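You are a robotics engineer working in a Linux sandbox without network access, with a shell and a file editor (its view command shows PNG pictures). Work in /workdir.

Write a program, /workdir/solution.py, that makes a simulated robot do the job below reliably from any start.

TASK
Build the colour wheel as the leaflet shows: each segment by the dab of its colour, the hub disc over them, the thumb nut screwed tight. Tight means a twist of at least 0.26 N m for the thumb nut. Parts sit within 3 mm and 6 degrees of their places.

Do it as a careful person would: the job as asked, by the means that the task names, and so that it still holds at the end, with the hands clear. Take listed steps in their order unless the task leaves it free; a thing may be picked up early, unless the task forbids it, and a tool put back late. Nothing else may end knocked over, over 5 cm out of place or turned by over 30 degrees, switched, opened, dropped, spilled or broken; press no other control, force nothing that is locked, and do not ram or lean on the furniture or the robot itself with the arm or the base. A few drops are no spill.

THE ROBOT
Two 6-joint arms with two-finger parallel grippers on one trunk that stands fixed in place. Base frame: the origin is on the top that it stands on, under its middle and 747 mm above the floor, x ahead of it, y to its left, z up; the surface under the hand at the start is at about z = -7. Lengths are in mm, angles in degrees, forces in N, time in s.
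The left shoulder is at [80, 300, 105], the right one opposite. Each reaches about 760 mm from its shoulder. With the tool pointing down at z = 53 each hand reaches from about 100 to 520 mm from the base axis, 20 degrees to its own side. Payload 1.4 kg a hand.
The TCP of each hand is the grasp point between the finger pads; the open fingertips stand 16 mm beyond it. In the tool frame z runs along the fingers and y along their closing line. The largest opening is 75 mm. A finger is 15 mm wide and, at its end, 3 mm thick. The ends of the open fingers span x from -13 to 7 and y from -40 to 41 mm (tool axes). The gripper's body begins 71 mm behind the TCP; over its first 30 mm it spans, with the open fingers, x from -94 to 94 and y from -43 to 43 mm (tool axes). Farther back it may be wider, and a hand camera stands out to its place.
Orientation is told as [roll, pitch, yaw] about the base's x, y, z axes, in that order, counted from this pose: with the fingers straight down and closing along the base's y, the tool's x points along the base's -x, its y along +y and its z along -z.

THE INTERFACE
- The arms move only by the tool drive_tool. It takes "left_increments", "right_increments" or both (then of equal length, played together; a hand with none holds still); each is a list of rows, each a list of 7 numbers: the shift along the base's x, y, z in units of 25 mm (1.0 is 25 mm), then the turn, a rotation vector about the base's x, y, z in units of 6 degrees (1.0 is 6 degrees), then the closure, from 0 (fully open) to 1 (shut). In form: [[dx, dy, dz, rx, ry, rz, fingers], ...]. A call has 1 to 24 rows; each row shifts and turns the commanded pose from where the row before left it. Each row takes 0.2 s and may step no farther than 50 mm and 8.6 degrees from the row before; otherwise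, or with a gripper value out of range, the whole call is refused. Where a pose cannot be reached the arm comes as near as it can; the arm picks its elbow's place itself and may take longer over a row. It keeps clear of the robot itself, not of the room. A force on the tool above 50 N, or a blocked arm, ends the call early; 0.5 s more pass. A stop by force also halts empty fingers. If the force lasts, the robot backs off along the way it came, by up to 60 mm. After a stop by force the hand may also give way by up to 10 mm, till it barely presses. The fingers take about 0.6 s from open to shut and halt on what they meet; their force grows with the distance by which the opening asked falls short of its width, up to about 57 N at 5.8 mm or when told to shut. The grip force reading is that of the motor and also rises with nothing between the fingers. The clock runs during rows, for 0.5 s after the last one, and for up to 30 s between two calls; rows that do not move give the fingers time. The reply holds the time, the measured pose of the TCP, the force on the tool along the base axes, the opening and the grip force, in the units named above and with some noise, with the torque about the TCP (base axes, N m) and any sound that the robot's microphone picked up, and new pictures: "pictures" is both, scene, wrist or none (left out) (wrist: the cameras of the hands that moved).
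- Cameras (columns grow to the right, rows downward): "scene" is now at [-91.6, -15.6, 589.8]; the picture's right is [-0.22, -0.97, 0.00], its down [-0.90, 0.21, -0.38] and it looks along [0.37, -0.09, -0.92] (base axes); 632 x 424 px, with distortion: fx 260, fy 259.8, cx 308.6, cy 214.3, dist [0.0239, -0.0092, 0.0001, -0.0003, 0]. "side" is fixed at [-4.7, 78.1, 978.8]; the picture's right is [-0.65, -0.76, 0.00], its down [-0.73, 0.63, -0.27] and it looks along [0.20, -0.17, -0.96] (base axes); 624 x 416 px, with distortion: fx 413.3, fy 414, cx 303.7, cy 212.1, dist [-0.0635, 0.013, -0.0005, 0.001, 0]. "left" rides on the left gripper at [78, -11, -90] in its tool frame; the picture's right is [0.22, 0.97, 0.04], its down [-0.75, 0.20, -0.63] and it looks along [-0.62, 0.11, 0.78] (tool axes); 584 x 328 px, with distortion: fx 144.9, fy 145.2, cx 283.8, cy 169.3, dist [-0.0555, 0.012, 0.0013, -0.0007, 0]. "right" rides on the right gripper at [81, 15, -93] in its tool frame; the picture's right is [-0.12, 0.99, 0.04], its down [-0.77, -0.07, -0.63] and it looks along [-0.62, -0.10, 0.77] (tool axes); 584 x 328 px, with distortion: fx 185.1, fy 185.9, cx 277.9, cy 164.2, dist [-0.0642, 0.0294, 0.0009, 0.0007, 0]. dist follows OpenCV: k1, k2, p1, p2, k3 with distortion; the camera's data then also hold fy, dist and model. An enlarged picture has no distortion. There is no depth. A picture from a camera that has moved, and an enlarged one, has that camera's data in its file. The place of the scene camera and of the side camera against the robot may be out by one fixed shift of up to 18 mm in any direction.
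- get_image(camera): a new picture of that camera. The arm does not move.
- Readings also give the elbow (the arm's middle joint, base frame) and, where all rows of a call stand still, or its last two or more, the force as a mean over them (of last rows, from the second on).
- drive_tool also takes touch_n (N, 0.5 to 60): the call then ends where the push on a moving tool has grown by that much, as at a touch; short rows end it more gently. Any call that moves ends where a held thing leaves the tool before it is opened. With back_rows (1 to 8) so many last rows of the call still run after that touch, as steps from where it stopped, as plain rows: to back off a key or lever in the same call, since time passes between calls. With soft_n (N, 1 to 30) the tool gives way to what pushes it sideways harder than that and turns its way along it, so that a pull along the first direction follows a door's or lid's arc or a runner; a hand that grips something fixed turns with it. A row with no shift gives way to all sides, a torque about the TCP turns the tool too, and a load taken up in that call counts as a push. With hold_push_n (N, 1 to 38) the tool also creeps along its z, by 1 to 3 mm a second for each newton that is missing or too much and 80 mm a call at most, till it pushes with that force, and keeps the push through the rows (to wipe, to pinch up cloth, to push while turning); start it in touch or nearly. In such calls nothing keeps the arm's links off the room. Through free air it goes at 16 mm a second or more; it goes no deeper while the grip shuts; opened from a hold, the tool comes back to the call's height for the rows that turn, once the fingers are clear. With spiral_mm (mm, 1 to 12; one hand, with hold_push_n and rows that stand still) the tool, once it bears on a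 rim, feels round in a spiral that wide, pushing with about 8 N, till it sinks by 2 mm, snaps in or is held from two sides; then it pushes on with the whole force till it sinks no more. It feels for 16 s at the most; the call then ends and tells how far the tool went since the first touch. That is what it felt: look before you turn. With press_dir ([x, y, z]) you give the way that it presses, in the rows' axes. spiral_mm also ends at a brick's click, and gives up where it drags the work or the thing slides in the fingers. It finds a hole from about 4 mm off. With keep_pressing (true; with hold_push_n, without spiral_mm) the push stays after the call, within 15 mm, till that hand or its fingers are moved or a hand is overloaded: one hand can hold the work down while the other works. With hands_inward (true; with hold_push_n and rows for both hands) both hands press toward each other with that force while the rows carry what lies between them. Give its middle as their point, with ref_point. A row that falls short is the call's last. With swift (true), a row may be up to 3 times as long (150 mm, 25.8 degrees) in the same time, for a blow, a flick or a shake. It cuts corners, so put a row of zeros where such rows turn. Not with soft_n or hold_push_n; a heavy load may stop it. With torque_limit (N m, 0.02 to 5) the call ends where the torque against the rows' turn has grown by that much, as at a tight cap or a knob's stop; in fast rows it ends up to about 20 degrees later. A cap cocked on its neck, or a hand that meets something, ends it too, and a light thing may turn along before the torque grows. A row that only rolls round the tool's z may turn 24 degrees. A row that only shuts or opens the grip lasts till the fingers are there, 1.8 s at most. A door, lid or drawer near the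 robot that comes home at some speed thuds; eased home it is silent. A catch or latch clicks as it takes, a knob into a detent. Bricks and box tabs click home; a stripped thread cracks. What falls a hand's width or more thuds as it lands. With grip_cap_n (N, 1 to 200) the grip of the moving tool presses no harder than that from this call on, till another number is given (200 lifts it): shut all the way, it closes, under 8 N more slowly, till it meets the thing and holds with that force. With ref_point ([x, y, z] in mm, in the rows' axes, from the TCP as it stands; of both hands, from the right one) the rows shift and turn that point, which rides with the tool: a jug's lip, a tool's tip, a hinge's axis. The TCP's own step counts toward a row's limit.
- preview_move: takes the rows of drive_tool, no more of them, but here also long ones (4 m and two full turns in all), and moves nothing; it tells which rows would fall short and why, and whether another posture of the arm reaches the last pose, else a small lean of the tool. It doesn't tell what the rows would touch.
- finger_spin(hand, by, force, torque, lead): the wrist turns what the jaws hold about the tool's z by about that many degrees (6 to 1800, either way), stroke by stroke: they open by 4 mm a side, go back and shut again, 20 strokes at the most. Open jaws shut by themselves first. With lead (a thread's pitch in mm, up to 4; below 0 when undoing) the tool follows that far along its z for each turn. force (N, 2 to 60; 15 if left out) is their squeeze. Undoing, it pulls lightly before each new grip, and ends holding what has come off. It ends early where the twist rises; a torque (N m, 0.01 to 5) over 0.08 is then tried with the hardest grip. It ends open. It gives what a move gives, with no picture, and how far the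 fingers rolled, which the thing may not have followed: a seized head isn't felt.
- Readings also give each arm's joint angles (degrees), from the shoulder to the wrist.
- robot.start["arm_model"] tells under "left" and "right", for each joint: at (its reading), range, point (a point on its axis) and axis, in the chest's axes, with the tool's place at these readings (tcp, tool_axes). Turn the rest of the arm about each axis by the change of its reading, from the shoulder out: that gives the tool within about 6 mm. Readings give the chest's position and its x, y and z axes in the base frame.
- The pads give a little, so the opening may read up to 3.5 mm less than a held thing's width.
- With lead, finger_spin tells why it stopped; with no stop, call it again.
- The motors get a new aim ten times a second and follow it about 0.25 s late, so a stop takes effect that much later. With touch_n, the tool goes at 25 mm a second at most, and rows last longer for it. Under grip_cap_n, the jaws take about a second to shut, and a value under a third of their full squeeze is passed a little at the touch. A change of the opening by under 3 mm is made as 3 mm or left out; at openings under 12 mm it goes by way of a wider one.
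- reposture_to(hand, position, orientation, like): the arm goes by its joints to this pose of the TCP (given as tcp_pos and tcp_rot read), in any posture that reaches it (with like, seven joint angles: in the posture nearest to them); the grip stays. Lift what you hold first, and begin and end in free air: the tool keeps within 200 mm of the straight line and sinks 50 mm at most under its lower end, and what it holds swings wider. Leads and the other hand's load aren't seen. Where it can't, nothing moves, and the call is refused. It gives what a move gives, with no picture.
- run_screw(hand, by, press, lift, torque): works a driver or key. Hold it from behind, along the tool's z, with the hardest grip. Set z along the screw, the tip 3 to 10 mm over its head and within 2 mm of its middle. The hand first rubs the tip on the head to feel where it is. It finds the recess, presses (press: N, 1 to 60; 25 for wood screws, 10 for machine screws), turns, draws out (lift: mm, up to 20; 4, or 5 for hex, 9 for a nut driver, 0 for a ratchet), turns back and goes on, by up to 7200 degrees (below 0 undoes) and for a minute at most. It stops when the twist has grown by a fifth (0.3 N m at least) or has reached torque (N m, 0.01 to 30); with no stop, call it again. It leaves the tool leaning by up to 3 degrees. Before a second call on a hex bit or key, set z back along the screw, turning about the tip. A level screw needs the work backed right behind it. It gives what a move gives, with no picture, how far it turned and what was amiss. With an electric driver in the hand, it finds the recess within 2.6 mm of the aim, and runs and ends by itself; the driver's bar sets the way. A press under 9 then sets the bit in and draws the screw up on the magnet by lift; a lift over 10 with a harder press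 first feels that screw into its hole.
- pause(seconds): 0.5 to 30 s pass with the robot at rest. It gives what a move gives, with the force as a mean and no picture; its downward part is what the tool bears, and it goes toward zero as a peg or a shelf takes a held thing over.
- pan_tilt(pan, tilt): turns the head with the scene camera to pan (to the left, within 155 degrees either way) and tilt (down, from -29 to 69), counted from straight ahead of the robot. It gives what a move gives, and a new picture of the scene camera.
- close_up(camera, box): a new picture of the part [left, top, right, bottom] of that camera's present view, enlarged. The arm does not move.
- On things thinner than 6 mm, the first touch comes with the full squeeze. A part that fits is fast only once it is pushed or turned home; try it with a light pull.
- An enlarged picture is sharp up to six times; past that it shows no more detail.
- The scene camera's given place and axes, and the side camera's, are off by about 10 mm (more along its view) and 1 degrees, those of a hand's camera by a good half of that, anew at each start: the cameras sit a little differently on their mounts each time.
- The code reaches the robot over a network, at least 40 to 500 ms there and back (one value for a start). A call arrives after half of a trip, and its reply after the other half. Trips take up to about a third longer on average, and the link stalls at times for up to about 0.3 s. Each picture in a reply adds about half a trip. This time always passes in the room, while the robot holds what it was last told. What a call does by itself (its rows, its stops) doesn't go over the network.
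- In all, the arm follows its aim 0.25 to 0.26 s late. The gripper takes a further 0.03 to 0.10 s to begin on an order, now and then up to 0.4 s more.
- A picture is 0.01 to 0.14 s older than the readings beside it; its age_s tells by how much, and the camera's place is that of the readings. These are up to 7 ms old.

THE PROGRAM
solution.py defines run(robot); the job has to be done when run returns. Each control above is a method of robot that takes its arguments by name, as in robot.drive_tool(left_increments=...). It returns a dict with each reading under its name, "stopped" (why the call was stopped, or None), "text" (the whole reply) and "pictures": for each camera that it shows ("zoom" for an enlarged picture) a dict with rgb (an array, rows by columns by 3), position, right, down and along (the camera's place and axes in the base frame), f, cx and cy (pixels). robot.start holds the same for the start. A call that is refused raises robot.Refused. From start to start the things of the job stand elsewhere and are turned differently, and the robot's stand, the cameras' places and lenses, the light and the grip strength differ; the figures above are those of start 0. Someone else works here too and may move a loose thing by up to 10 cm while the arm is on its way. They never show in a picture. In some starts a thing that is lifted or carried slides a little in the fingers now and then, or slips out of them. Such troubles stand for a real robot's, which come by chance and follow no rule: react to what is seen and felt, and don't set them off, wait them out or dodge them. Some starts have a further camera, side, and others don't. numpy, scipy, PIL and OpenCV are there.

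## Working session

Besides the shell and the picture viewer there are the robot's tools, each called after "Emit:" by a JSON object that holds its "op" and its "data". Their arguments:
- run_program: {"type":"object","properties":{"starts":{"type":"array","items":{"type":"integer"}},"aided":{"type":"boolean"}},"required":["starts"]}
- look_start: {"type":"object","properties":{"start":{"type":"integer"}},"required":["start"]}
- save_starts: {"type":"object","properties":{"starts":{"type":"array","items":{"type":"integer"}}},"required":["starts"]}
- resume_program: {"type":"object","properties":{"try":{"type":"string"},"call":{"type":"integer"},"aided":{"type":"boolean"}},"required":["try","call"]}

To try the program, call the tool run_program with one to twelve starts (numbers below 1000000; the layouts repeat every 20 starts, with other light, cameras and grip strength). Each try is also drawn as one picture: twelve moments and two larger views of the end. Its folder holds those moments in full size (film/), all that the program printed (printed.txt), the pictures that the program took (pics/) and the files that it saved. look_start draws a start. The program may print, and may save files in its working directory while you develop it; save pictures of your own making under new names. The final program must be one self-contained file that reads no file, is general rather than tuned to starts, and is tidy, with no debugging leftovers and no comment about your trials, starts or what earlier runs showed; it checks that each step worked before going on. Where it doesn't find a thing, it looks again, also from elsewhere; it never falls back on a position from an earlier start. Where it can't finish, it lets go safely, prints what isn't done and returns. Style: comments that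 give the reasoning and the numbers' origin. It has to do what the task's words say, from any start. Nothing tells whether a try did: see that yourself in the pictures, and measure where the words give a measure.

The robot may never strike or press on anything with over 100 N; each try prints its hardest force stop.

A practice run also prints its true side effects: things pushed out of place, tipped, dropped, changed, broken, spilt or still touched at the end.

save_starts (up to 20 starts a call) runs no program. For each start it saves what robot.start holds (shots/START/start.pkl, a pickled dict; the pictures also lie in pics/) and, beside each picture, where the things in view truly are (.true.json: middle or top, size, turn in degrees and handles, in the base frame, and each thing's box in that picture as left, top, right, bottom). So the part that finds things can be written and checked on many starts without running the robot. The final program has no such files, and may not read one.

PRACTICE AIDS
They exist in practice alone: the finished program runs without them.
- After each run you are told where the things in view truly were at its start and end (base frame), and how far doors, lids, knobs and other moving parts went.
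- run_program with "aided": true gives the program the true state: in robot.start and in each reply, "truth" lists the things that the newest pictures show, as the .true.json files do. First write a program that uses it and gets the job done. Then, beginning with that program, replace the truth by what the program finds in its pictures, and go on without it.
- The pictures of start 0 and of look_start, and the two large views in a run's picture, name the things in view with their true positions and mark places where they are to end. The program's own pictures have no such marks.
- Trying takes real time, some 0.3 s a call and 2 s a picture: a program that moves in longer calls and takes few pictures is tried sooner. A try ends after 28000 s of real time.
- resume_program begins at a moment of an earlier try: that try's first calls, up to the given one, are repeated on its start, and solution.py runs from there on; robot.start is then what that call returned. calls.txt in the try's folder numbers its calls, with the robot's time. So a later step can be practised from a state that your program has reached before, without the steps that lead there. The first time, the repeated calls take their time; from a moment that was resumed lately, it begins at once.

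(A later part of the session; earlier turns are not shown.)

```bash
cd /workdir && ls && ls runs | tail -30 && wc -l src/*.py && cat src/e_job.py
```

```text
build.sh
dv.py
g1.py
g2.py
g3.py
g4.py
g5.py
g6.py
g7.py
geo.py
lib.py
mont.py
ov.py
pics
raw.py
runs
shots
solution.py
src
start0
summ.py
t1.py
t2.py
t3.py
t4.py
t5.py
t6.py
t7.py
t8.py
t9.py
v1.py
v2.py
v3.py
002_start1
003_start0
004_start0
005_start0
006_start1
006_start10
006_start12
006_start13
006_start16
006_start18
006_start19
006_start4
006_start5
006_start6
007_start0
008_start0
009_start0
   58 src/a_geom.py
  143 src/b_shapes.py
  294 src/c_vision.py
  214 src/d_arm.py
  370 src/e_job.py
   66 src/z_dev.py
 1145 total
# ---------------------------------------------------------------- the job

CARRY_Z = STUD_Z + 12  # a part's underside travels this high: just over the stud and the knobs
PAD = np.array([-1.0, 0, 8])  # the middle of the pads' last 16 mm, in tool axes
BOARD = np.array([(x, y, 0) for x in (-117, 176) for y in (-323, 323)])  # corners, frame's axes


def lifted(p, dz):
    return pose(dz * UP) @ p


def strain(arm, tools):
    """A cost for each tool pose: high out of reach, and rising near the wrist's stops."""
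    joints, miss = arm.solve(tools)
    room = np.minimum(joints - arm.low, arm.high - joints)
    return 30 * miss + (np.maximum(0, [0, 0, 4, 4, 0, 12] - room) * [0, 0, 1, 3, 0, 1]).sum(1)


class Job:
    def __init__(self, robot):
        self.robot = robot
        self.arms = [Arm(robot, side) for side in ("left", "right")]
        self.palette = Palette()  # the scene camera's
        self.size, self.frame, self.head_sight = 0.985, None, None
        self.placed = []

    # ---- places

    def at(self, points):
        """Points of the frame's model, in the base frame."""
        return apply(self.frame, np.asarray(points) * self.size)

    def seat(self, name, frame=None):
        frame = self.frame if frame is None else frame
        if name in COLOURS:
            return frame @ yawed(DAB_ANGLE[name]) @ pose(np.array([SEG_SEAT, 0, FLOOR_Z]) * self.size)
        return frame @ pose((BOSS_Z + (name == "nut") * DISC_THICK) * self.size * UP)

    def carried(self, where):
        """A part's pose, levelled and at carrying height."""
        return pose((*where[:2, 3], max(self.at(CARRY_Z * UP)[2], where[2, 3] + 12)), yaw_of(where) * UP)

    def park(self, arm):
        """High up by its own shoulder, a hand hides nothing and is in nobody's way."""
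        spot = pose((240, 1.15 * arm.foot[1], 230), (0, -20, 0)) @ DOWN
        if norm(arm.tool[:3, 3] - spot[:3, 3]) > 50:
            arm.move(lifted(arm.tool, max(0, 150 - arm.tool[2, 3])), spot, pace=40, rest=0)

    # ---- looking from the head

    def head_view(self, points):
        seen = self.head_sight.copy()
        seen[:3, 3] *= self.size
        place = self.frame @ inv(seen)
        return View(zoom(self.robot, "scene", place, points), place, self.size)

    def find_frame(self):
        """Look for the frame on the table before the robot, then to either side."""
        for pan in (0, 30, -30):
            place = camera_pose(self.robot.pan_tilt(pan=pan, tilt=60)["pictures"]["scene"])
            guess = yawed(pan) @ pose((290, 0, 15))  # within both arms' reach, on a board
            view = View(zoom(self.robot, "scene", place, apply(guess, arc(220, 0, 12)[:, :3])), place, self.size)
            guess = search_frame(view, guess, (60, 90, 6, 0.5, 0.5, 60), 30000)
            view = View(zoom(self.robot, "scene", place, apply(guess, arc(165, 0, 12)[:, :3])), place, self.size)
            guess = search_frame(view, guess, (5, 5, 10, 1, 1, 3))
            seen, support = fit_pose(view, FRAME, guess, painted(view), 5, (30, 30, 30, 5, 5, 10))
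            if support > 0.6:
                self.frame = pose(seen[:3, 3], yaw_of(seen) * UP)
                self.head_sight = inv(place) @ seen
                self.head_sight[:3, 3] /= self.size
                self.palette.learn(view, seen)
                return
        raise Trouble("the frame of the colour wheel is not in sight")

    def hide_placed(self, view):
        for name in self.placed:
            view.hide_part(SHAPES[name], self.seat(name))

    def search_view(self, view, palette, name, area, z_doubt):
        """A loose part within the area: lying on the board, or else askew on something."""
        shape, likeness = SHAPES[name], palette.likeness(view, name)
        best = None, 0.0
        for height, doubt in ((shape.rest_z, (8, 8, z_doubt, 0.3, 0.3, 120)), (20, (8, 8, 12, 12, 12, 120))):
            z = self.at((height + shape.middle[2]) * UP)[2]
            guess = pose(spot_part(view, shape, likeness, area, z) - shape.middle * self.size)
            best = max(best, find_part(view, shape, likeness, guess, doubt, True), key=lambda f: f[1])
            if best[1] > 0.75:
                break
        return best

    def survey(self, name):
        """Where the scene camera sees a loose part."""
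        found = []
        for side in (1, -1):
            half = self.at(BOARD * [1, 0.6, 0] + [0, side * 130, 10])
            view = self.head_view(half + 0.15 * (half - half.mean(0)))
            if name == "nut":
                self.hide_placed(view)
            found.append(self.search_view(view, self.palette, name, half, 1.5))
        where, support = max(found, key=lambda f: f[1])
        if support < 0.45:
            raise Trouble(f"the {name} is not in sight")
        return where

    def is_seated(self, name):
        """Whether the scene camera shows the part's edges where they are in its place."""
        shape = SEATED if name in COLOURS else SHAPES[name]
        view = self.head_view(self.at(arc(RING_OUT + 6, RING_Z, 12)[:, :3]))
        likeness = self.palette.likeness(view, name)
        seat = self.seat(name, self.frame_in(view, name, self.seat(name)))
        where, support = find_part(view, shape, likeness, seat, (3, 3, 3, 5, 5, 4))
        rim = np.vstack(shape.edges(apply(inv(seat), view.place[:3, 3]) / self.size))[:, :3] * self.size
        off = norm(view.pixels(apply(where, rim)) - view.pixels(apply(seat, rim))).max() / view.px_per_mm(seat[:3, 3])
        say('SEAT', name, round(off, 2), round(support, 2))
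        return support > 0.5 and off < 2

    def frame_in(self, view, name, where):
        """The frame as this view shows it, round the parts on it: it has 1 mm of play on the board."""
        view = copy.copy(view)
        view.clear = view.clear.copy()
        view.hide_part(SHAPES[name], where)
        self.hide_placed(view)
        frame, support = fit_pose(view, FRAME, self.frame, painted(view), 3, (1.5, 1.5, 1.5, 0.4, 0.4, 0.7))
        return frame if support > 0.5 else self.frame

    # ---- calibration

    def calibrate_arm(self, arm):
        """Look at the frame from all round, which shows where camera and fingers truly are."""
        out = self.frame[:2, 3] - arm.foot[:2]
        bearing = np.degrees(np.arctan2(out[1], out[0]))
        # Turn of the wrist, shift toward the camera and sideways, height, and lean both ways.
        for twist, back, aside, height, lean in ((0, 35, 0, 130, (0, -12)), (50, 30, -20, 100, (-10, -5)),
                                                 (100, 30, 25, 120, (0, 8)), (-45, 50, 20, 125, (10, -5)),
                                                 (-100, 20, 20, 90, (5, 0)), (0, 65, 0, 85, (0, 0))):
            arm.move(pose(self.frame[:3, 3], (bearing + twist) * UP) @ pose((-back, aside, height), (*lean, 0)) @ DOWN,
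                     opening=WIDEST)
            view = arm.look(self.at(arc(120, RING_Z, 12)[:, :3]), self.size)
            guess = search_frame(view, self.frame, (8, 8, 5, 2, 2, 2) if arm.frame_sights else (32, 32, 12, 4, 4, 4), 30000)
            seen, support = fit_pose(view, FRAME, guess, painted(view), 5, (30, 30, 30, 10, 10, 10))
            if support > 0.7:
                arm.note_frame(view, seen)
                arm.note_fingertips(view)
                arm.palette.learn(view, seen)
                self.size = calibrate(self.arms, self.frame, self.size)
        if len(arm.frame_sights) < 4 or len(arm.tip_sights) < 4:
            raise Trouble(f"the {arm.side} hand's camera doesn't make out the frame")

    # ---- taking a part

    def settle(self, arm, goal, within=0.6, tries=6):
        """Work the tool to a goal against the joints' friction, in small corrections."""
        for _ in range(tries):
            off = inv(arm.tool) @ goal
            if norm(off[:3, 3]) < within and norm(turn_of(off)) < 1.2 * within:
                return
            arm.move(arm.tool @ pose(0.7 * off[:3, 3], 0.7 * turn_of(off)), rest=0)

    def plan_grip(self, arm, name, where):
        """The tool's pose on the part that suits both taking and placing it, and its cost.

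        The hand may lean about its closing line only, so that the pads stay flat on the part."""
        shape, plans = SHAPES[name], []
        seat = self.seat(name) if name in COLOURS else self.frame @ pose(STUD_Z * self.size * UP)
        for lean in (0, -6, 6, -12, 12, -18, -24):
            clear = PAD[2] + 7 * abs(np.sin(np.radians(lean)))  # a leaning fingertip's corner dips
            grips = np.array([pose(shape.handle * self.size + clear * UP, yaw * UP) @ pose(turn=(0, lean, 0))
                              @ DOWN @ pose(-PAD) for yaw in range(0, 360, 6)])
            take = strain(arm, where @ grips) + 0.3 * strain(arm, self.carried(where) @ grips)
            put = strain(arm, lifted(seat, 12) @ grips) + 0.05 * strain(arm, self.carried(seat) @ grips)
            if name == "nut":  # leaning is worth it where it gives longer strokes
                put += max(0, 150 - self.plan_stroke(arm, inv(grips[0]))[1]) / 4
            twist = np.abs(arm.solve(where @ grips)[0][:, 5])
            cost = take + (put if name in COLOURS else put.min()) + abs(lean) + twist / 100
            plans.append((grips[cost.argmin()], cost.min()))
        return min(plans, key=lambda plan: plan[1])

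    def around(self, name, where, margin):
        shape = SHAPES[name]
        return apply(where, (shape.foot[:, :3] + margin * shape.foot[:, 6:]) * self.size)

    def check_hold(self, arm, name):
        if abs(arm.reading("opening") - SHAPES[name].width * self.size + 1.5) > 4.5:
            raise Trouble(f"the {name} is not between the fingers")

    def pick(self, arm, name, where):
        """Take the part. Returns its pose in the tool's axes."""
        shape = SHAPES[name]
        wide = min(WIDEST, shape.width + 20)
        for _ in range(4):
            grip = self.plan_grip(arm, name, where)[0]
            hover = lifted(where @ grip, 60)
            arm.move(*[lifted(hover, 60)] * int(arm.tool[2, 3] > hover[2, 3] + 60), hover, opening=wide)
            view = arm.look(self.around(name, where, 35), self.size)
            expected = where
            where, support = self.search_view(view, arm.palette, name, self.around(name, where, 30), 6)
            if support < 0.5:
                raise Trouble(f"the {name} is no longer where it was")
            if name not in COLOURS:
                where = where @ yawed(yaw_of(inv(where) @ expected))
            if norm(self.around(name, where, 0) - self.around(name, expected, 0)).max() < 14:
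                break
        arm.move(lifted(where @ grip, 26), lifted(where @ grip, 6), pace=12)
        view = arm.look(self.around(name, where, 12), self.size)
        seen, support = find_part(view, shape, arm.palette.likeness(view, name), where, (9, 9, 9, 1, 1, 6))
        if support < 0.5 or norm(apply(seen, shape.handle) - apply(where, shape.handle)) > 8:
            raise Trouble(f"the {name} is no longer where it was")
        self.settle(arm, seen @ grip, 0.9, 4)
        held = inv(arm.tool) @ seen
        held[1, 3] -= apply(held, shape.handle * self.size)[1]  # the jaws will centre it
        arm.move(opening=0, rest=2, grip_cap_n=GRIP)
        self.check_hold(arm, name)
        arm.move(lifted(arm.tool, 15), self.carried(seen) @ inv(held), pace=12)
        self.check_hold(arm, name)
        return held

    # ---- placing a part

    def sight_held(self, arm, name, held):
        """One picture gives both the part's pose in the hand and the frame's from here."""
        self.check_hold(arm, name)
        view = arm.look(apply(arm.tool, arc(85, 45, 12)[:, :3]), self.size)
        # Between flat pads a part can slide and turn, but not shift across them or tip against them.
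        held, support = find_part(view.in_axes_of(arm.tool), SHAPES[name], arm.palette.likeness(view, name),
                                  held, (3, 1, 3, 0.3, 4, 4))
        if support < 0.4:
            raise Trouble(f"the {name} is not to be made out in the hand")
        return held, self.frame_in(view, name, arm.tool @ held)

    def place_segment(self, arm, name, held):
        """Dip the narrow end between the ribs, slide it in till they hold it, and lay it down.

        The pocket leaves 0.6 mm of play, less than the arm can aim; 6 mm out it leaves 3.6."""
        def tool(out, up, dip=0, aside=0):
            return seat @ pose((out, aside, up)) @ about((SEG_R * self.size, 0, 0), (0, -dip, 0)) @ inv(held)

        def is_down():
            say('DOWN', apply(inv(seat) @ arm.tool @ held, (KNOB_X * self.size, 0, 0))[2].round(1))
            return apply(inv(seat) @ arm.tool @ held, (KNOB_X * self.size, 0, 0))[2] < 3

        seat, rim = self.seat(name), (RING_Z - FLOOR_Z) * self.size
        arm.move(self.carried(seat @ pose((6, 0, 0))) @ inv(held), pace=22)
        for attempt in range(3):
            if attempt:
                arm.move(lifted(arm.tool, 35), pace=8)
            held, frame = self.sight_held(arm, name, held)
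            seat = self.seat(name, frame)
            arm.move(tool(6, rim + 14, 6), pace=10)
            held, frame = self.sight_held(arm, name, held)
            seat = self.seat(name, frame)
            self.settle(arm, tool(6, rim + 10, 6), 1.0, 3)
            arm.move(tool(6, rim, 6), tool(-2.5, rim, 6), tool(-2.5, 2, 1), tool(-0.5, -3), pace=2)
            for radius in (3, 5):  # on the rim: rub round in circles till it drops in
                if not is_down():
                    circle = [tool(x, -3, aside=y) for x, y in arc(radius, 0, 10)[:, :2]]
                    arm.move(*circle, tool(0, -3), pace=2, onward=True)
            if is_down():
                return

    def over_stud(self, frame, dz, yaw, aside=(0, 0)):
        """Pose of a part whose underside is dz above the stud's tip."""
        return frame @ pose((*aside, STUD_Z * self.size + dz), yaw * UP)

    def plan_stroke(self, arm, held):
        """The longest clockwise turn that the arm can make over the stud: first yaw, and length."""
        yaws = np.arange(0, 360, 6)
        tools = np.array([self.over_stud(self.frame, 2, yaw) @ inv(held) for yaw in yaws])
        joints, miss = arm.solve(tools)
        best, run = [yaws[miss.argmin()]], []
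        for i in np.roll(np.arange(len(yaws)), -np.argmax(miss + np.abs(joints[:, 5]))):
            run = run + [yaws[i]] if miss[i] < 0.3 and abs(joints[i, 5]) < 104 else []
            best = max(best, run, key=len)
        return best[-1], 6 * (len(best) - 1)

    def onto_stud(self, arm, name, held, yaw):
        """Lower the disc's or the nut's hole over the stud, and leave it pressing lightly."""
        def is_on():  # even the nut sinks by 5 mm before its thread takes
            say('DOWN', (inv(self.over_stud(frame, 0, yaw)) @ arm.tool @ held)[2, 3].round(1))
            return (inv(self.over_stud(frame, 0, yaw)) @ arm.tool @ held)[2, 3] < -2.7

        frame = self.frame
        for _ in range(4):
            for dz, pace in ((14, 22), (6, 6)):
                arm.move(self.over_stud(frame, dz, yaw) @ inv(held), pace=pace)
                held, frame = self.sight_held(arm, name, held)
            self.settle(arm, self.over_stud(frame, 2.5, yaw) @ inv(held), 0.6, 6)
            arm.move(self.over_stud(frame, -8, yaw) @ inv(held), pace=1.5)
            for radius in (2.5, 4.5):  # on the tip: rub round in circles till it drops on
                if not is_on():
                    spots = [*arc(radius, 0, 10)[:, :2], (0, 0)]
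                    arm.move(*[self.over_stud(frame, -8, yaw, s) @ inv(held) for s in spots], pace=2, onward=True)
            if is_on():
                return held, frame
            arm.move(lifted(arm.tool, 20), pace=6)
        raise Trouble(f"the {name} doesn't go onto the stud")

    def place_disc(self, arm, name, held):
        first, length = self.plan_stroke(arm, held)
        yaw = first - length / 2
        held, frame = self.onto_stud(arm, name, held, yaw)
        arm.move(self.over_stud(frame, (BOSS_Z - STUD_Z) * self.size + 1.5, yaw) @ inv(held), pace=2, onward=True)

    def screw_nut(self, arm, name, held):
        """Run the nut down in strokes about the stud's true axis, then tighten it by the torque."""
        def sweep(begin, end):
            angles = np.linspace(begin, end, int(abs(end - begin) / 7.8) + 2)[1:]
            sunk = [NUT_LEAD_IN + PITCH * min(turned + a, THREAD_TURNS * 360) / 360 for a in angles]
            return [self.over_stud(frame, -dz - push, first - a) @ inv(held) for a, dz in zip(angles, sunk)]

        first, length = self.plan_stroke(arm, held)
        held, frame = self.onto_stud(arm, name, held, first)
        turned, push, idle = 0.0, 3.0, []
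        while turned < (THREAD_TURNS + 4) * 360:
            if arm.move(*sweep(0, length), onward=True, torque_limit=0.3):
                idle.append(arm.reading("wrist_torque")[2])
            angle = (first - yaw_of(inv(frame) @ arm.true_pose(arm.aim) @ held) + 60) % 360 - 60
            twists = []
            while angle < length - 4 and len(twists) < 16:
                arm.move(*sweep(angle, angle + 3.5), onward=True, rest=2, grip_cap_n=200)
                angle += 3.5
                twists.append(arm.reading("wrist_torque")[2] - max(0, np.median(idle or [0])))
                say('TWIST', round(turned + angle), np.round(twists[-1], 2))
                if len(twists) > 1 and min(twists[-2:]) > TIGHT:
                    return
            self.check_hold(arm, name)
            arm.move(opening=SHAPES[name].width + 14, onward=True)
            push = 0.0
            arm.move(*sweep(angle, 0), onward=True, rest=0)
            turned += angle
            self.settle(arm, sweep(0, 0)[0], 1.5, 2)
            arm.move(opening=0, grip_cap_n=GRIP)
        raise Trouble("the nut turns but doesn't come tight")

    def release(self, arm, name):
        arm.move(opening=SHAPES[name].width + 14, rest=2)
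        arm.move(lifted(arm.tool, 45), pace=12, rest=0)

    def fit_part(self, name):
        place = {"disc": self.place_disc, "nut": self.screw_nut}.get(name, self.place_segment)
        for _ in range(5):
            where = self.survey(name)
            arm = min(self.arms, key=lambda a: self.plan_grip(a, name, where)[1] + norm(where[:2, 3] - a.foot[:2]) / 10)
            try:
                place(arm, name, self.pick(arm, name, where))
            except Trouble as trouble:
                print(trouble)
            self.release(arm, name)
            self.park(arm)
            if self.is_seated(name):
                self.placed.append(name)
                return
        raise Trouble(f"the {name} doesn't come to sit in its place")

    def build(self):
        for arm in self.arms:
            self.park(arm)
        self.find_frame()
        for arm in self.arms:
            self.calibrate_arm(arm)
            self.park(arm)
        for name in SHAPES:
            self.fit_part(name)


GRIP = 40
PITCH, NUT_LEAD_IN, THREAD_TURNS, TIGHT = 1.25, 5.0, 5.7, 0.42


def run(robot):
    Job(robot).build()
```

```bash
cd /workdir && cat src/0*.py src/a_geom.py src/b_shapes.py src/d_arm.py src/z_dev.py
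```

```text
import copy

import cv2
import numpy as np
from scipy.optimize import least_squares
from scipy.spatial.transform import Rotation

# ---------------------------------------------------------------- poses
# A pose is a 4 x 4 matrix. Lengths are in mm and angles in degrees throughout.

UP = np.array([0.0, 0.0, 1.0])


def pose(shift=(0, 0, 0), turn=(0, 0, 0)):
    """Pose from a shift and a rotation vector."""
    out = np.eye(4)
    out[:3, :3] = cv2.Rodrigues(np.radians(np.asarray(turn, float)))[0]
    out[:3, 3] = shift
    return out


def yawed(angle):
    return pose(turn=(0, 0, angle))


def inv(p):
    return np.linalg.inv(p)


def apply(p, points):
    return np.asarray(points, float) @ p[:3, :3].T + p[:3, 3]


def about(point, turn):
    """Rotation about a point."""
    return pose(point, turn) @ pose(-np.asarray(point, float))


def turn_of(p):
    return Rotation.from_matrix(p[:3, :3]).as_rotvec(degrees=True)


def yaw_of(p):
    return np.degrees(np.arctan2(p[1, 0] - p[0, 1], p[0, 0] + p[1, 1]))


def tilt_of(p):
    return np.degrees(np.arccos(np.clip(abs(p[2, 2]), 0, 1)))


def wrap(angle):
    return (angle + 180) % 360 - 180


def norm(v):
    return np.linalg.norm(v, axis=-1)


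# ---------------------------------------------------------------- the kit's shapes
# Sizes are measured from enlarged pictures, for a frame 200 mm square. The whole kit
# differs from that by one factor, which the calibration finds.

COLOURS = ("red", "orange", "yellow", "green", "blue", "purple")  # the leaflet's order
DAB_ANGLE = {c: -60.0 * i for i, c in enumerate(COLOURS)}  # clockwise, as on the leaflet

# Frame: origin on the board under the stud, x toward the red dab.
FRAME_HALF, BASE_Z, FLOOR_Z, RIB_Z, RING_Z = 100.0, 17.0, 17.5, 25.0, 25.5
RING_IN, RING_OUT, RIB_HALF = 80.55, 98.5, 1.45
DAB_R, DAB_ALONG, DAB_ACROSS, DAB_Z = 89.6, 12.0, 6.0, 25.8
BOSS_R, BOSS_Z, STUD_Z = 13.3, 29.7, 50.5
# Segment: origin on its underside at the middle of its arc's circle, x toward the arc.
SEG_R, SEG_THICK, SEG_CORNER, SEG_TIP = 79.25, 11.1, (69.5, 38.0), (13.9, 5.9)
KNOB_X, KNOB_R, KNOB_Z = 54.2, 6.95, 29.1
SEG_SEAT = 0.65  # this far out from the stud, a segment has even play all round
# Disc and nut: origin in the middle of the underside.
DISC_R, DISC_THICK, DISC_HOLE, DISC_REST = 26.3, 8.7, 4.7, 6.8
NUT_R, NUT_Z, COLLAR_R, COLLAR_Z = 13.8, 19.5, 8.5, 7.0


def arc(radius, z, n, centre=(0, 0), span=(0, 360), across=None):
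    """Rows of point, tangent and outward normal along a level circle or ellipse."""
    a = np.radians(span[0] + (span[1] - span[0]) * (np.arange(n) + 0.5) / n)
    c, s, zero, ry = np.cos(a), np.sin(a), np.zeros(n), across or radius
    rows = np.c_[centre[0] + radius * c, centre[1] + ry * s, zero + z,
                 -radius * s, ry * c, zero, ry * c, radius * s, zero]
    rows[:, 3:] /= norm(rows[:, 3:6])[:, None]
    return rows


def line(a, b, z, n):
    """The same rows along a level line; outward is to its right."""
    a, b = np.array(a, float), np.array(b, float)
    dx, dy = (b - a) / norm(b - a)
    points = a + np.outer((np.arange(n) + 0.5) / n, b - a)
    return np.c_[points, np.tile([z, dx, dy, 0, dy, -dx, 0], (n, 1))]


def flanks(radius, z0, z1, eye, n, centre=(0, 0)):
    """The same rows along the two side outlines of an upright cylinder."""
    to_eye = eye[:2] - centre
    graze = np.arccos(min(1.0, radius / norm(to_eye)))
    rows = []
    for a in np.arctan2(to_eye[1], to_eye[0]) + np.array([-graze, graze]):
        c, s = np.cos(a), np.sin(a)
        rows += [[centre[0] + radius * c, centre[1] + radius * s, z, 0, 0, 1, c, s, 0]
                 for z in np.linspace(z0, z1, n)]
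    return np.array(rows)


def turned(rows, angle):
    return (rows.reshape(-1, 3) @ yawed(angle)[:3, :3].T).reshape(rows.shape)


def raised(rows, dz):
    return rows + np.r_[0, 0, dz, np.zeros(6)]


def facing(rows, eye):
    """How far the eye stands in front of the wall that belongs to each row."""
    return ((eye - rows[:, :3]) * rows[:, 6:]).sum(1)


def prism(foot, height, eye):
    """Outline of a prism as the eye sees it, and its top edges inside that outline."""
    front = facing(foot, eye)
    top = raised(foot, height)
    return np.vstack([foot[front > 0], top[front <= 0]]), top[front > 0.25 * norm(eye)]


class Frame:
    """edges(eye) gives the edges where the colour changes, then all other sharp ones."""
    middle = np.array([0, 0, RING_Z])
    dab = arc(DAB_ACROSS, DAB_Z, 20, (DAB_R, 0), across=DAB_ALONG)

    def edges(self, eye):
        rib = np.vstack([line((20, y), (74, y), RIB_Z, 7) for y in (-RIB_HALF, RIB_HALF)])
        corner = np.vstack([line((FRAME_HALF, y), (FRAME_HALF, 1.5 * y), BASE_Z, 4)
                            for y in (-64, 64)])
        others = [arc(RING_IN, RING_Z, 60), arc(RING_OUT, RING_Z, 72), arc(BOSS_R, BOSS_Z, 18)]
        others += [turned(rib, a) for a in range(30, 360, 60)]
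        others += [turned(corner, a) for a in range(0, 360, 90)]
        return np.vstack([turned(self.dab, a) for a in DAB_ANGLE.values()]), np.vstack(others)


class Segment:
    """`sunk` is how much of its height a pocket hides."""
    middle = np.array([50.0, 0, SEG_THICK])
    handle = np.array([KNOB_X, 0, SEG_THICK + 2.5])  # the lowest that the fingertips go
    rest_z, width, waist = 0.0, 2 * KNOB_R, SEG_THICK / 2
    look_alike = (0, 120, 240)  # it is nearly an equilateral triangle

    def __init__(self, sunk=0.0):
        self.sunk = sunk
        (cx, cy), (tx, ty) = SEG_CORNER, SEG_TIP
        half = np.degrees(np.arctan2(cy, cx))
        self.foot = np.vstack([line((tx, -ty), (cx, -cy), 0, 22),
                               arc(SEG_R, 0, 26, span=(-half, half)),
                               line((cx, cy), (tx, ty), 0, 22), line((tx, ty), (tx, -ty), 0, 4)])
        knob = arc(KNOB_R, SEG_THICK, 12, (KNOB_X, 0))
        self.solids = [np.vstack([self.foot, raised(self.foot, SEG_THICK)])[:, :3],
                       np.vstack([knob, raised(knob, KNOB_Z - SEG_THICK)])[:, :3]]

    def edges(self, eye):
        outline, inner = prism(raised(self.foot, self.sunk), SEG_THICK - self.sunk, eye)
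        root = arc(KNOB_R, SEG_THICK, 16, (KNOB_X, 0))
        sides = flanks(KNOB_R, SEG_THICK + 2, KNOB_Z - 3, eye, 4, (KNOB_X, 0))
        return outline, np.vstack([inner, root[facing(root, eye) > 0], sides])


class Disc:
    middle = np.array([0, 0, DISC_THICK / 2])
    handle = np.array([0, 0, 0.5])
    rest_z, width, waist, look_alike = DISC_REST, 2 * DISC_R, DISC_THICK / 2, (0,)
    foot = arc(DISC_R, 0, 60)
    solids = [np.vstack([foot, raised(foot, DISC_THICK)])[:, :3]]

    def edges(self, eye):
        outline, inner = prism(self.foot, DISC_THICK, eye)
        return outline, np.vstack([inner, arc(DISC_HOLE, DISC_THICK, 20)])


class Nut:
    middle = np.array([0, 0, (COLLAR_Z + NUT_Z) / 2])
    handle = np.array([0, 0, 4.0])
    rest_z, width, waist, look_alike = 0.0, 2 * NUT_R, (COLLAR_Z + NUT_Z) / 2, (0,)
    foot = arc(NUT_R, COLLAR_Z, 48)
    solids = [np.vstack([arc(COLLAR_R, 0, 12), foot, raised(foot, NUT_Z - COLLAR_Z)])[:, :3]]

    def edges(self, eye):
        outline, inner = prism(self.foot, NUT_Z - COLLAR_Z, eye)
        return np.vstack([outline, flanks(NUT_R, COLLAR_Z + 2, NUT_Z - 2, eye, 3)]), inner


FRAME, SEATED = Frame(), Segment(sunk=RIB_Z - FLOOR_Z)
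SHAPES = {**dict.fromkeys(COLOURS, Segment()), "disc": Disc(), "nut": Nut()}

# One finger in tool axes, as slices of z, span in x and thickness from its pad outward.
FINGER = np.array([[(x, y, z) for x in span for y in (0, thick)] for z, span, thick in
                   ((16, (-6, 7), 3.5), (-5, (-20, 7), 8), (-20, (-30, 5), 17), (-60, (-55, -5), 35))])


# ---------------------------------------------------------------- the arms

JOINTS = [0, 1, 3, 4, 5, 6]  # the third of the seven readings never moves
DOWN = np.diag([-1.0, 1, -1, 1])  # the tool with roll, pitch and yaw at zero
WIDEST = 75.0
FINGERTIP = np.array([4.6, 1.9, 15.5])  # what find_fingertip picks, from the pad's middle

# Spreads of what the readings don't tell about an arm, in the order of Arm.errors: joint
# offsets, shift and turn of the camera on its bracket, shift and turn of the arm's foot
# against what the scene camera sees, and the sag of shoulder and elbow.
ERROR_SPREAD = np.r_[0.5, 0.6, 1.3, 2, 2, 2.5, [6] * 3, [0.4] * 3, [15] * 3, 1, 1, 2, 1, 1]


class Trouble(Exception):
    """A step didn't work."""


def zoom(robot, camera, place, points):
    """An enlarged picture that takes in the points, with the camera believed at `place`."""
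    lens = robot.start["pictures"][camera]
    full = np.array(lens["rgb"].shape[1::-1])
    q = apply(inv(place), points)
    uv = [lens["cx"], lens["cy"]] + lens["f"] * q[:, :2] / np.maximum(q[:, 2:], 10.0)
    low = np.clip(uv.min(0), 0, full - 40)
    high = np.clip(uv.max(0), low + 40, full)
    return robot.close_up(camera=camera, box=[int(v) for v in (*low, *high)])["pictures"]["zoom"]


class Arm:
    """One arm. All poses that go in or come out are true ones, as far as it is calibrated."""

    def __init__(self, robot, side):
        self.robot, self.side, self.reply = robot, side, robot.start
        model, chest = robot.start["arm_model"][side], np.array(robot.start["chest position"])
        self.at, axes, ranges = (np.array(model[key])[JOINTS] for key in ("at", "axis", "range"))
        points = np.array(model["point"])[JOINTS] + chest
        self.foot, self.yaw_signs = points[0], np.sign(axes[[0, 5], 2])
        self.twists = np.zeros((6, 4, 4))
        for twist, axis, point in zip(self.twists, axes / norm(axes)[:, None], points):
            twist[:3] = np.c_[np.cross(np.eye(3), axis), np.cross(point, axis)]
        self.home = pose(np.array(model["tcp"]) + chest, turn_of(np.array(model["tool_axes"]).T))
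        # Stay off the joints' stops, and keep the elbow bent.
        self.low, self.high = ranges[:, 0] + [8, 8, 24, 8, 8, 8], ranges[:, 1] - [8, 8, 8, 3.5, 8, 8]
        self.bracket = inv(self.read_pose()) @ camera_pose(robot.start["pictures"][side])
        self.errors = np.zeros(len(ERROR_SPREAD))
        self.frame_sights, self.tip_sights, self.palette = [], [], Palette()
        self.joints = self.aim = self.at
        self.closure = 0.0

    def reading(self, name):
        return np.array(self.reply[f"{self.side}_{name}"])

    def read_pose(self):
        turn = Rotation.from_euler("xyz", self.reading("tcp_rot"), degrees=True).as_rotvec(degrees=True)
        return pose(self.reading("tcp_pos"), turn) @ DOWN

    def chain(self, joints):
        """The tool's pose as the robot reckons it, for any array of joint angles."""
        turn = np.radians(joints - self.at)[..., None, None]
        links = np.eye(4) + np.sin(turn) * self.twists + (1 - np.cos(turn)) * (self.twists @ self.twists)
        out = self.home
        for i in reversed(range(6)):
            out = links[..., i, :, :] @ out
        return out

    def true_pose(self, joints):
        e = self.errors
        bent = joints + e[:6]
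        # Each sag goes with its link's lever; the forearm is level at 104 degrees in all.
        bent[..., 1] += e[18] * (np.sin(np.radians(joints[..., 1])) - 0.5)
        bent[..., 2] += e[19] * (np.cos(np.radians(104 - joints[..., 1] - joints[..., 2])) - 1)
        return pose(e[12:15]) @ about(self.foot, e[15:18]) @ self.chain(bent)

    @property
    def tool(self):
        return self.true_pose(self.joints)

    @property
    def mount(self):
        return pose(self.errors[6:9]) @ self.bracket @ pose(turn=self.errors[9:12])

    def solve(self, goals, seeds=None, model=None):
        """Joint angles for each goal, and by how many degrees or mm they miss it.

        Where a goal is out of reach, the tool leans rather than leave its place."""
        goals, model = np.asarray(goals), model or self.true_pose
        if seeds is None:
            out = goals[:, :2, 3] - self.foot[:2]
            bearing = np.degrees(np.arctan2(out[:, 1], out[:, 0]))
            yaw = np.array([yaw_of(goal @ DOWN) for goal in goals])
            seeds = np.tile([0.0, 25, 75, 75, 90, 0], (len(goals), 1))
            seeds[:, [0, 5]] = np.c_[bearing, wrap(yaw - bearing)] * self.yaw_signs
        q = np.clip(seeds, self.low, self.high)
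        weight, nudges = np.array([20, 20, 20, 1]), np.vstack([np.zeros(6), 1e-3 * np.eye(6)])
        for _ in range(10):
            at = (model(q[:, None] + nudges)[..., :3, :] * weight).reshape(len(q), 7, 12)
            slopes = (at[:, 1:] - at[:, :1]) / 1e-3
            pull = slopes @ ((goals[:, :3] * weight).reshape(-1, 12) - at[:, 0])[..., None]
            stiff = slopes @ slopes.transpose(0, 2, 1) + 1e-4 * np.eye(6)
            free = q + np.linalg.solve(stiff, pull)[..., 0]
            held = np.clip(free, self.low, self.high)
            pin = 1e4 * (held != free)[..., None]  # joints at a stop stay there; the others adapt
            step = np.linalg.solve(stiff + pin * np.eye(6), pull + pin * (held - q)[..., None])[..., 0]
            q = np.clip(q + np.clip(step, -25, 25), self.low, self.high)
        miss = (model(q) - goals)[:, :3] * [57.3, 57.3, 57.3, 1]
        return q, norm(miss.transpose(0, 2, 1)).max(1)

    def route(self, start, goal, pace):
        """Joint angles along a straight line, `pace` mm and 8 degrees apart at the most."""
        end = self.solve([goal])[0][0]
        a, b = self.true_pose(np.array([start, end]))[:, :3, 3]
        count = int(norm(b - a) / pace) + 1
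        while True:
            share = np.linspace(0, 1, count + 1)[:, None]
            seeds = start + share * (end - start)
            steps = self.true_pose(seeds)
            steps[:, :3, 3] = a + share * (b - a)
            path = self.solve(steps, seeds)[0]
            poses = self.chain(path)
            widest = max(norm(turn_of(p @ inv(o))) for o, p in zip(poses, poses[1:]))
            if widest < 8:
                return list(path[1:])
            count = int(count * widest / 7.8) + 1

    def move(self, *goals, opening=None, pace=30, rest=1, onward=False, **options):
        """Drive the tool through the goals.

        The rows are steps from where the tool has got to, so the lag that it has now (sag,
        friction) is allowed for. `onward` steps from the last goal instead: in touch with
        something, where the lag is the push and must not add up.
        Returns False where a torque limit among the options ended the move."""
        if opening is not None:
            self.closure = float(1 - opening / WIDEST)
        path = [self.aim if onward else self.joints]
        for goal in goals:
            path += self.route(path[-1], goal, pace)
        self.aim = path[-1]
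        poses = self.chain(np.array(path + [path[-1]] * rest))
        rows = [[*((b - a)[:3, 3] / 25).tolist(), *(turn_of(b @ inv(a)) / 6).tolist(), self.closure]
                for a, b in zip(poses, poses[1:])]
        for first in range(0, len(rows), 24):
            self.take(self.robot.drive_tool(**{f"{self.side}_increments": rows[first:first + 24]}, **options))
            stopped = self.reply["stopped"]
            if stopped or "out of reach" in self.reply["text"]:
                self.aim = self.joints  # the robot goes on from where the tool is
            if stopped and "torque grew" in stopped:
                return False
            if stopped:
                raise Trouble(stopped)
        return True

    def take(self, reply):
        """The pose is read more finely than the joint angles, so these are worked out from it."""
        self.reply = reply
        self.joints = self.unbounded(self.read_pose(), self.reading("joint angles")[JOINTS])

    def unbounded(self, read, seed):
        weight = [200, 200, 200, 1]
        return least_squares(lambda q: ((self.chain(q) - read)[:3] * weight).ravel(), seed, method="lm").x

    def look(self, points, size):
        """A view of the points by the hand's camera, with the fingers masked out."""
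        picture = zoom(self.robot, self.side, self.tool @ self.mount, points)
        self.joints = self.unbounded(camera_pose(picture) @ inv(self.bracket), self.joints)
        return self.view_of(picture, size)

    def view_of(self, picture, size):
        view = View(picture, self.tool @ self.mount, size)
        for side in (-1, 1):
            finger = apply(self.tool, (FINGER + [0, self.reading("opening") / 2, 0]) * [1, side, 1])
            for near, far in zip(finger, finger[1:]):
                view.hide(np.vstack([near, far]), 0.5)
        return view

    def note_frame(self, view, frame):
        seen = inv(view.place) @ frame
        seen[:3, 3] /= view.size
        self.frame_sights.append((self.joints, seen))

    def note_fingertips(self, view):
        for side in (-1, 1):
            tip = (FINGERTIP + [0, WIDEST / 2, 0]) * [1, side, 1]
            pixel = find_fingertip(view, view.place @ inv(self.mount), tip)
            if pixel is not None:
                self.tip_sights.append(np.r_[tip, (pixel - view.centre) / view.f])

    def misfit(self, frame, size):
        """How far the sights differ from what the present errors predict, over their scatter."""
        parts = [self.errors / ERROR_SPREAD]
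        if self.frame_sights:
            joints, seen = (np.array(column) for column in zip(*self.frame_sights))
            seen[:, :3, 3] *= size
            off = inv(frame) @ self.true_pose(joints) @ self.mount @ seen
            turns = Rotation.from_matrix(off[:, :3, :3]).as_rotvec(degrees=True)
            parts.append(3 * np.arcsinh(np.c_[off[:, :3, 3] / 0.4, turns / 0.12].ravel() / 3))
        if self.tip_sights:
            sights = np.array(self.tip_sights)
            q = apply(inv(self.mount), sights[:, :3])
            parts.append(np.arcsinh((q[:, :2] - sights[:, 3:] * q[:, 2:]).ravel() / 0.3))
        return np.concatenate(parts)


def calibrate(arms, frame, size):
    """Fit the arms' errors to all sights so far. Returns the kit's size, which is fitted too."""
    def misfit(x):
        for arm, errors in zip(arms, x[1:].reshape(len(arms), -1)):
            arm.errors = errors.copy()
        return np.concatenate([[(x[0] - 0.985) / 0.03]] + [arm.misfit(frame, x[0]) for arm in arms])

    best = least_squares(misfit, np.concatenate([[size]] + [arm.errors for arm in arms]), x_scale="jac").x
    misfit(best)
    return best[0]




# ======== development only ========
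import pickle, traceback, os
np.set_printoptions(precision=1, suppress=True, linewidth=220)
_run = run
LOG, N, JOB = [], [0], [None]
OUT = open('trace.txt', 'w')
def say(*a): print(f'[{N[0]}]', *a, file=OUT, flush=True)
def p6(p): return f'{p[:3,3]}{turn_of(p)}'
class Spy:
    def __init__(s, r): s._r = r; s.start = r.start; s.Refused = r.Refused
    def __getattr__(s, k):
        def f(**kw):
            r = getattr(s._r, k)(**kw); N[0] += 1; LOG.append((k, kw, r))
            odd = [l for l in r['text'].split('\n') if not l.startswith(('left_', 'right_', 'clock', 'chest', 'head', 'left joints allow', 'right joints allow'))]
            if k not in ('close_up',) and odd: say('NOTE', k, odd)
            return r
        return f
def _overlay(view, shape, where, text):
    im = np.clip(view.rgb, 0, 255).astype(np.uint8).copy()
    e = cv2.morphologyEx((view.clear > .5).astype(np.uint8), cv2.MORPH_GRADIENT, np.ones((2, 2))) > 0; im[e] = (0, 255, 255)
    rows = np.vstack(shape.edges(apply(inv(where), view.place[:3, 3]) / view.size))
    for u in view.edge_lines(rows, where)[1]: cv2.circle(im, tuple(np.round(u * 16).astype(int).tolist()), 12, (255, 0, 255), -1, cv2.LINE_AA, 4)
    cv2.putText(im, text, (3, 14), 0, .5, (0, 0, 0), 3); cv2.putText(im, text, (3, 14), 0, .5, (255, 255, 255), 1)
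    OV.append((N[0], text, cv2.imencode('.jpg', im[..., ::-1], [1, 92])[1]))
OV, FP, LK = [], [], [0, 0]
_lk = Palette.likeness
def likeness(p, view, name):
    LK[:] = name, {k: [p.rgb(k)] for k in p.samples}; return _lk(p, view, name)
Palette.likeness = likeness
_fp, _fit = find_part, fit_pose
def rel(w): return p6(inv(JOB[0].frame) @ w) if JOB[0] and JOB[0].frame is not None else p6(w)
def find_part(view, shape, likeness, start, *a, **k):
    w, s = _fp(view, shape, likeness, start, *a, **k)
    FP.append(dict(n=N[0], place=view.place, size=view.size, clear=np.packbits(view.clear > 0), name=LK[0], pal=LK[1], sunk=getattr(shape, 'sunk', 0), start=start, a=a, k=k, out=(w, s)))
    ref = np.linalg.norm(view.place[:3, 3]) < 150
    say('  part', type(shape).__name__, f'{s:.2f}', f'held {apply(w, shape.handle * view.size)}' if ref else rel(w), 'from start', apply(w, shape.middle) - apply(start, shape.middle), turn_of(w @ inv(start)))
    _overlay(view, shape, w, f'{N[0]} {type(shape).__name__} {s:.2f}'); return w, s
def fit_pose(view, shape, *a, **k):
    w, s = _fit(view, shape, *a, **k)
    if shape is FRAME: say('  frame', f'{s:.2f}', rel(w)); _overlay(view, shape, w, f'{N[0]} Frame {s:.2f}')
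    return w, s
_move = Arm.move
def move(a, *g, **k):
    r = _move(a, *g, **k)
    e = (a.tool[:3, 3] - g[-1][:3, 3], turn_of(a.tool @ inv(g[-1]))) if g else ()
    say('   move', a.side[0], len(g), *e, 'F', a.reading('force'), 'T', (a.reading('wrist_torque') * 100).round().astype(int), 'op', a.reading('opening'), a.reading('grip_force'), 'q46', a.joints[[3, 5]].round(), r or '')
    return r
Arm.move = move
def _trace(name):
    f = getattr(Job, name)
    def g(s, *a, **k):
        JOB[0] = s; say(name, *[x for x in a if isinstance(x, str)], *[x.side for x in a if isinstance(x, Arm)])
        try: r = f(s, *a, **k)
        except Trouble as e: say('TROUBLE in', name, e); raise
        if isinstance(r, (float, bool, np.floating, np.bool_)): say(name, '->', r)
        return r
    setattr(Job, name, g)
for _n in dir(Job):
    if not _n.startswith('_') and _n not in 'at seat carried head_view hide_placed around check_hold plan_grip search_view settle sight_held build over_stud plan_stroke frame_in'.split(): _trace(_n)
def run(robot):
    try: _run(Spy(robot))
    except Exception: traceback.print_exc(file=OUT); print(traceback.format_exc()[-400:])
    OUT.flush()
    pickle.dump((robot.start, LOG), open('log.pkl', 'wb')); pickle.dump(OV, open('ov.pkl', 'wb')); pickle.dump(FP, open('fp.pkl', 'wb'))cat: 'src/0*.py': No such file or directory
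```

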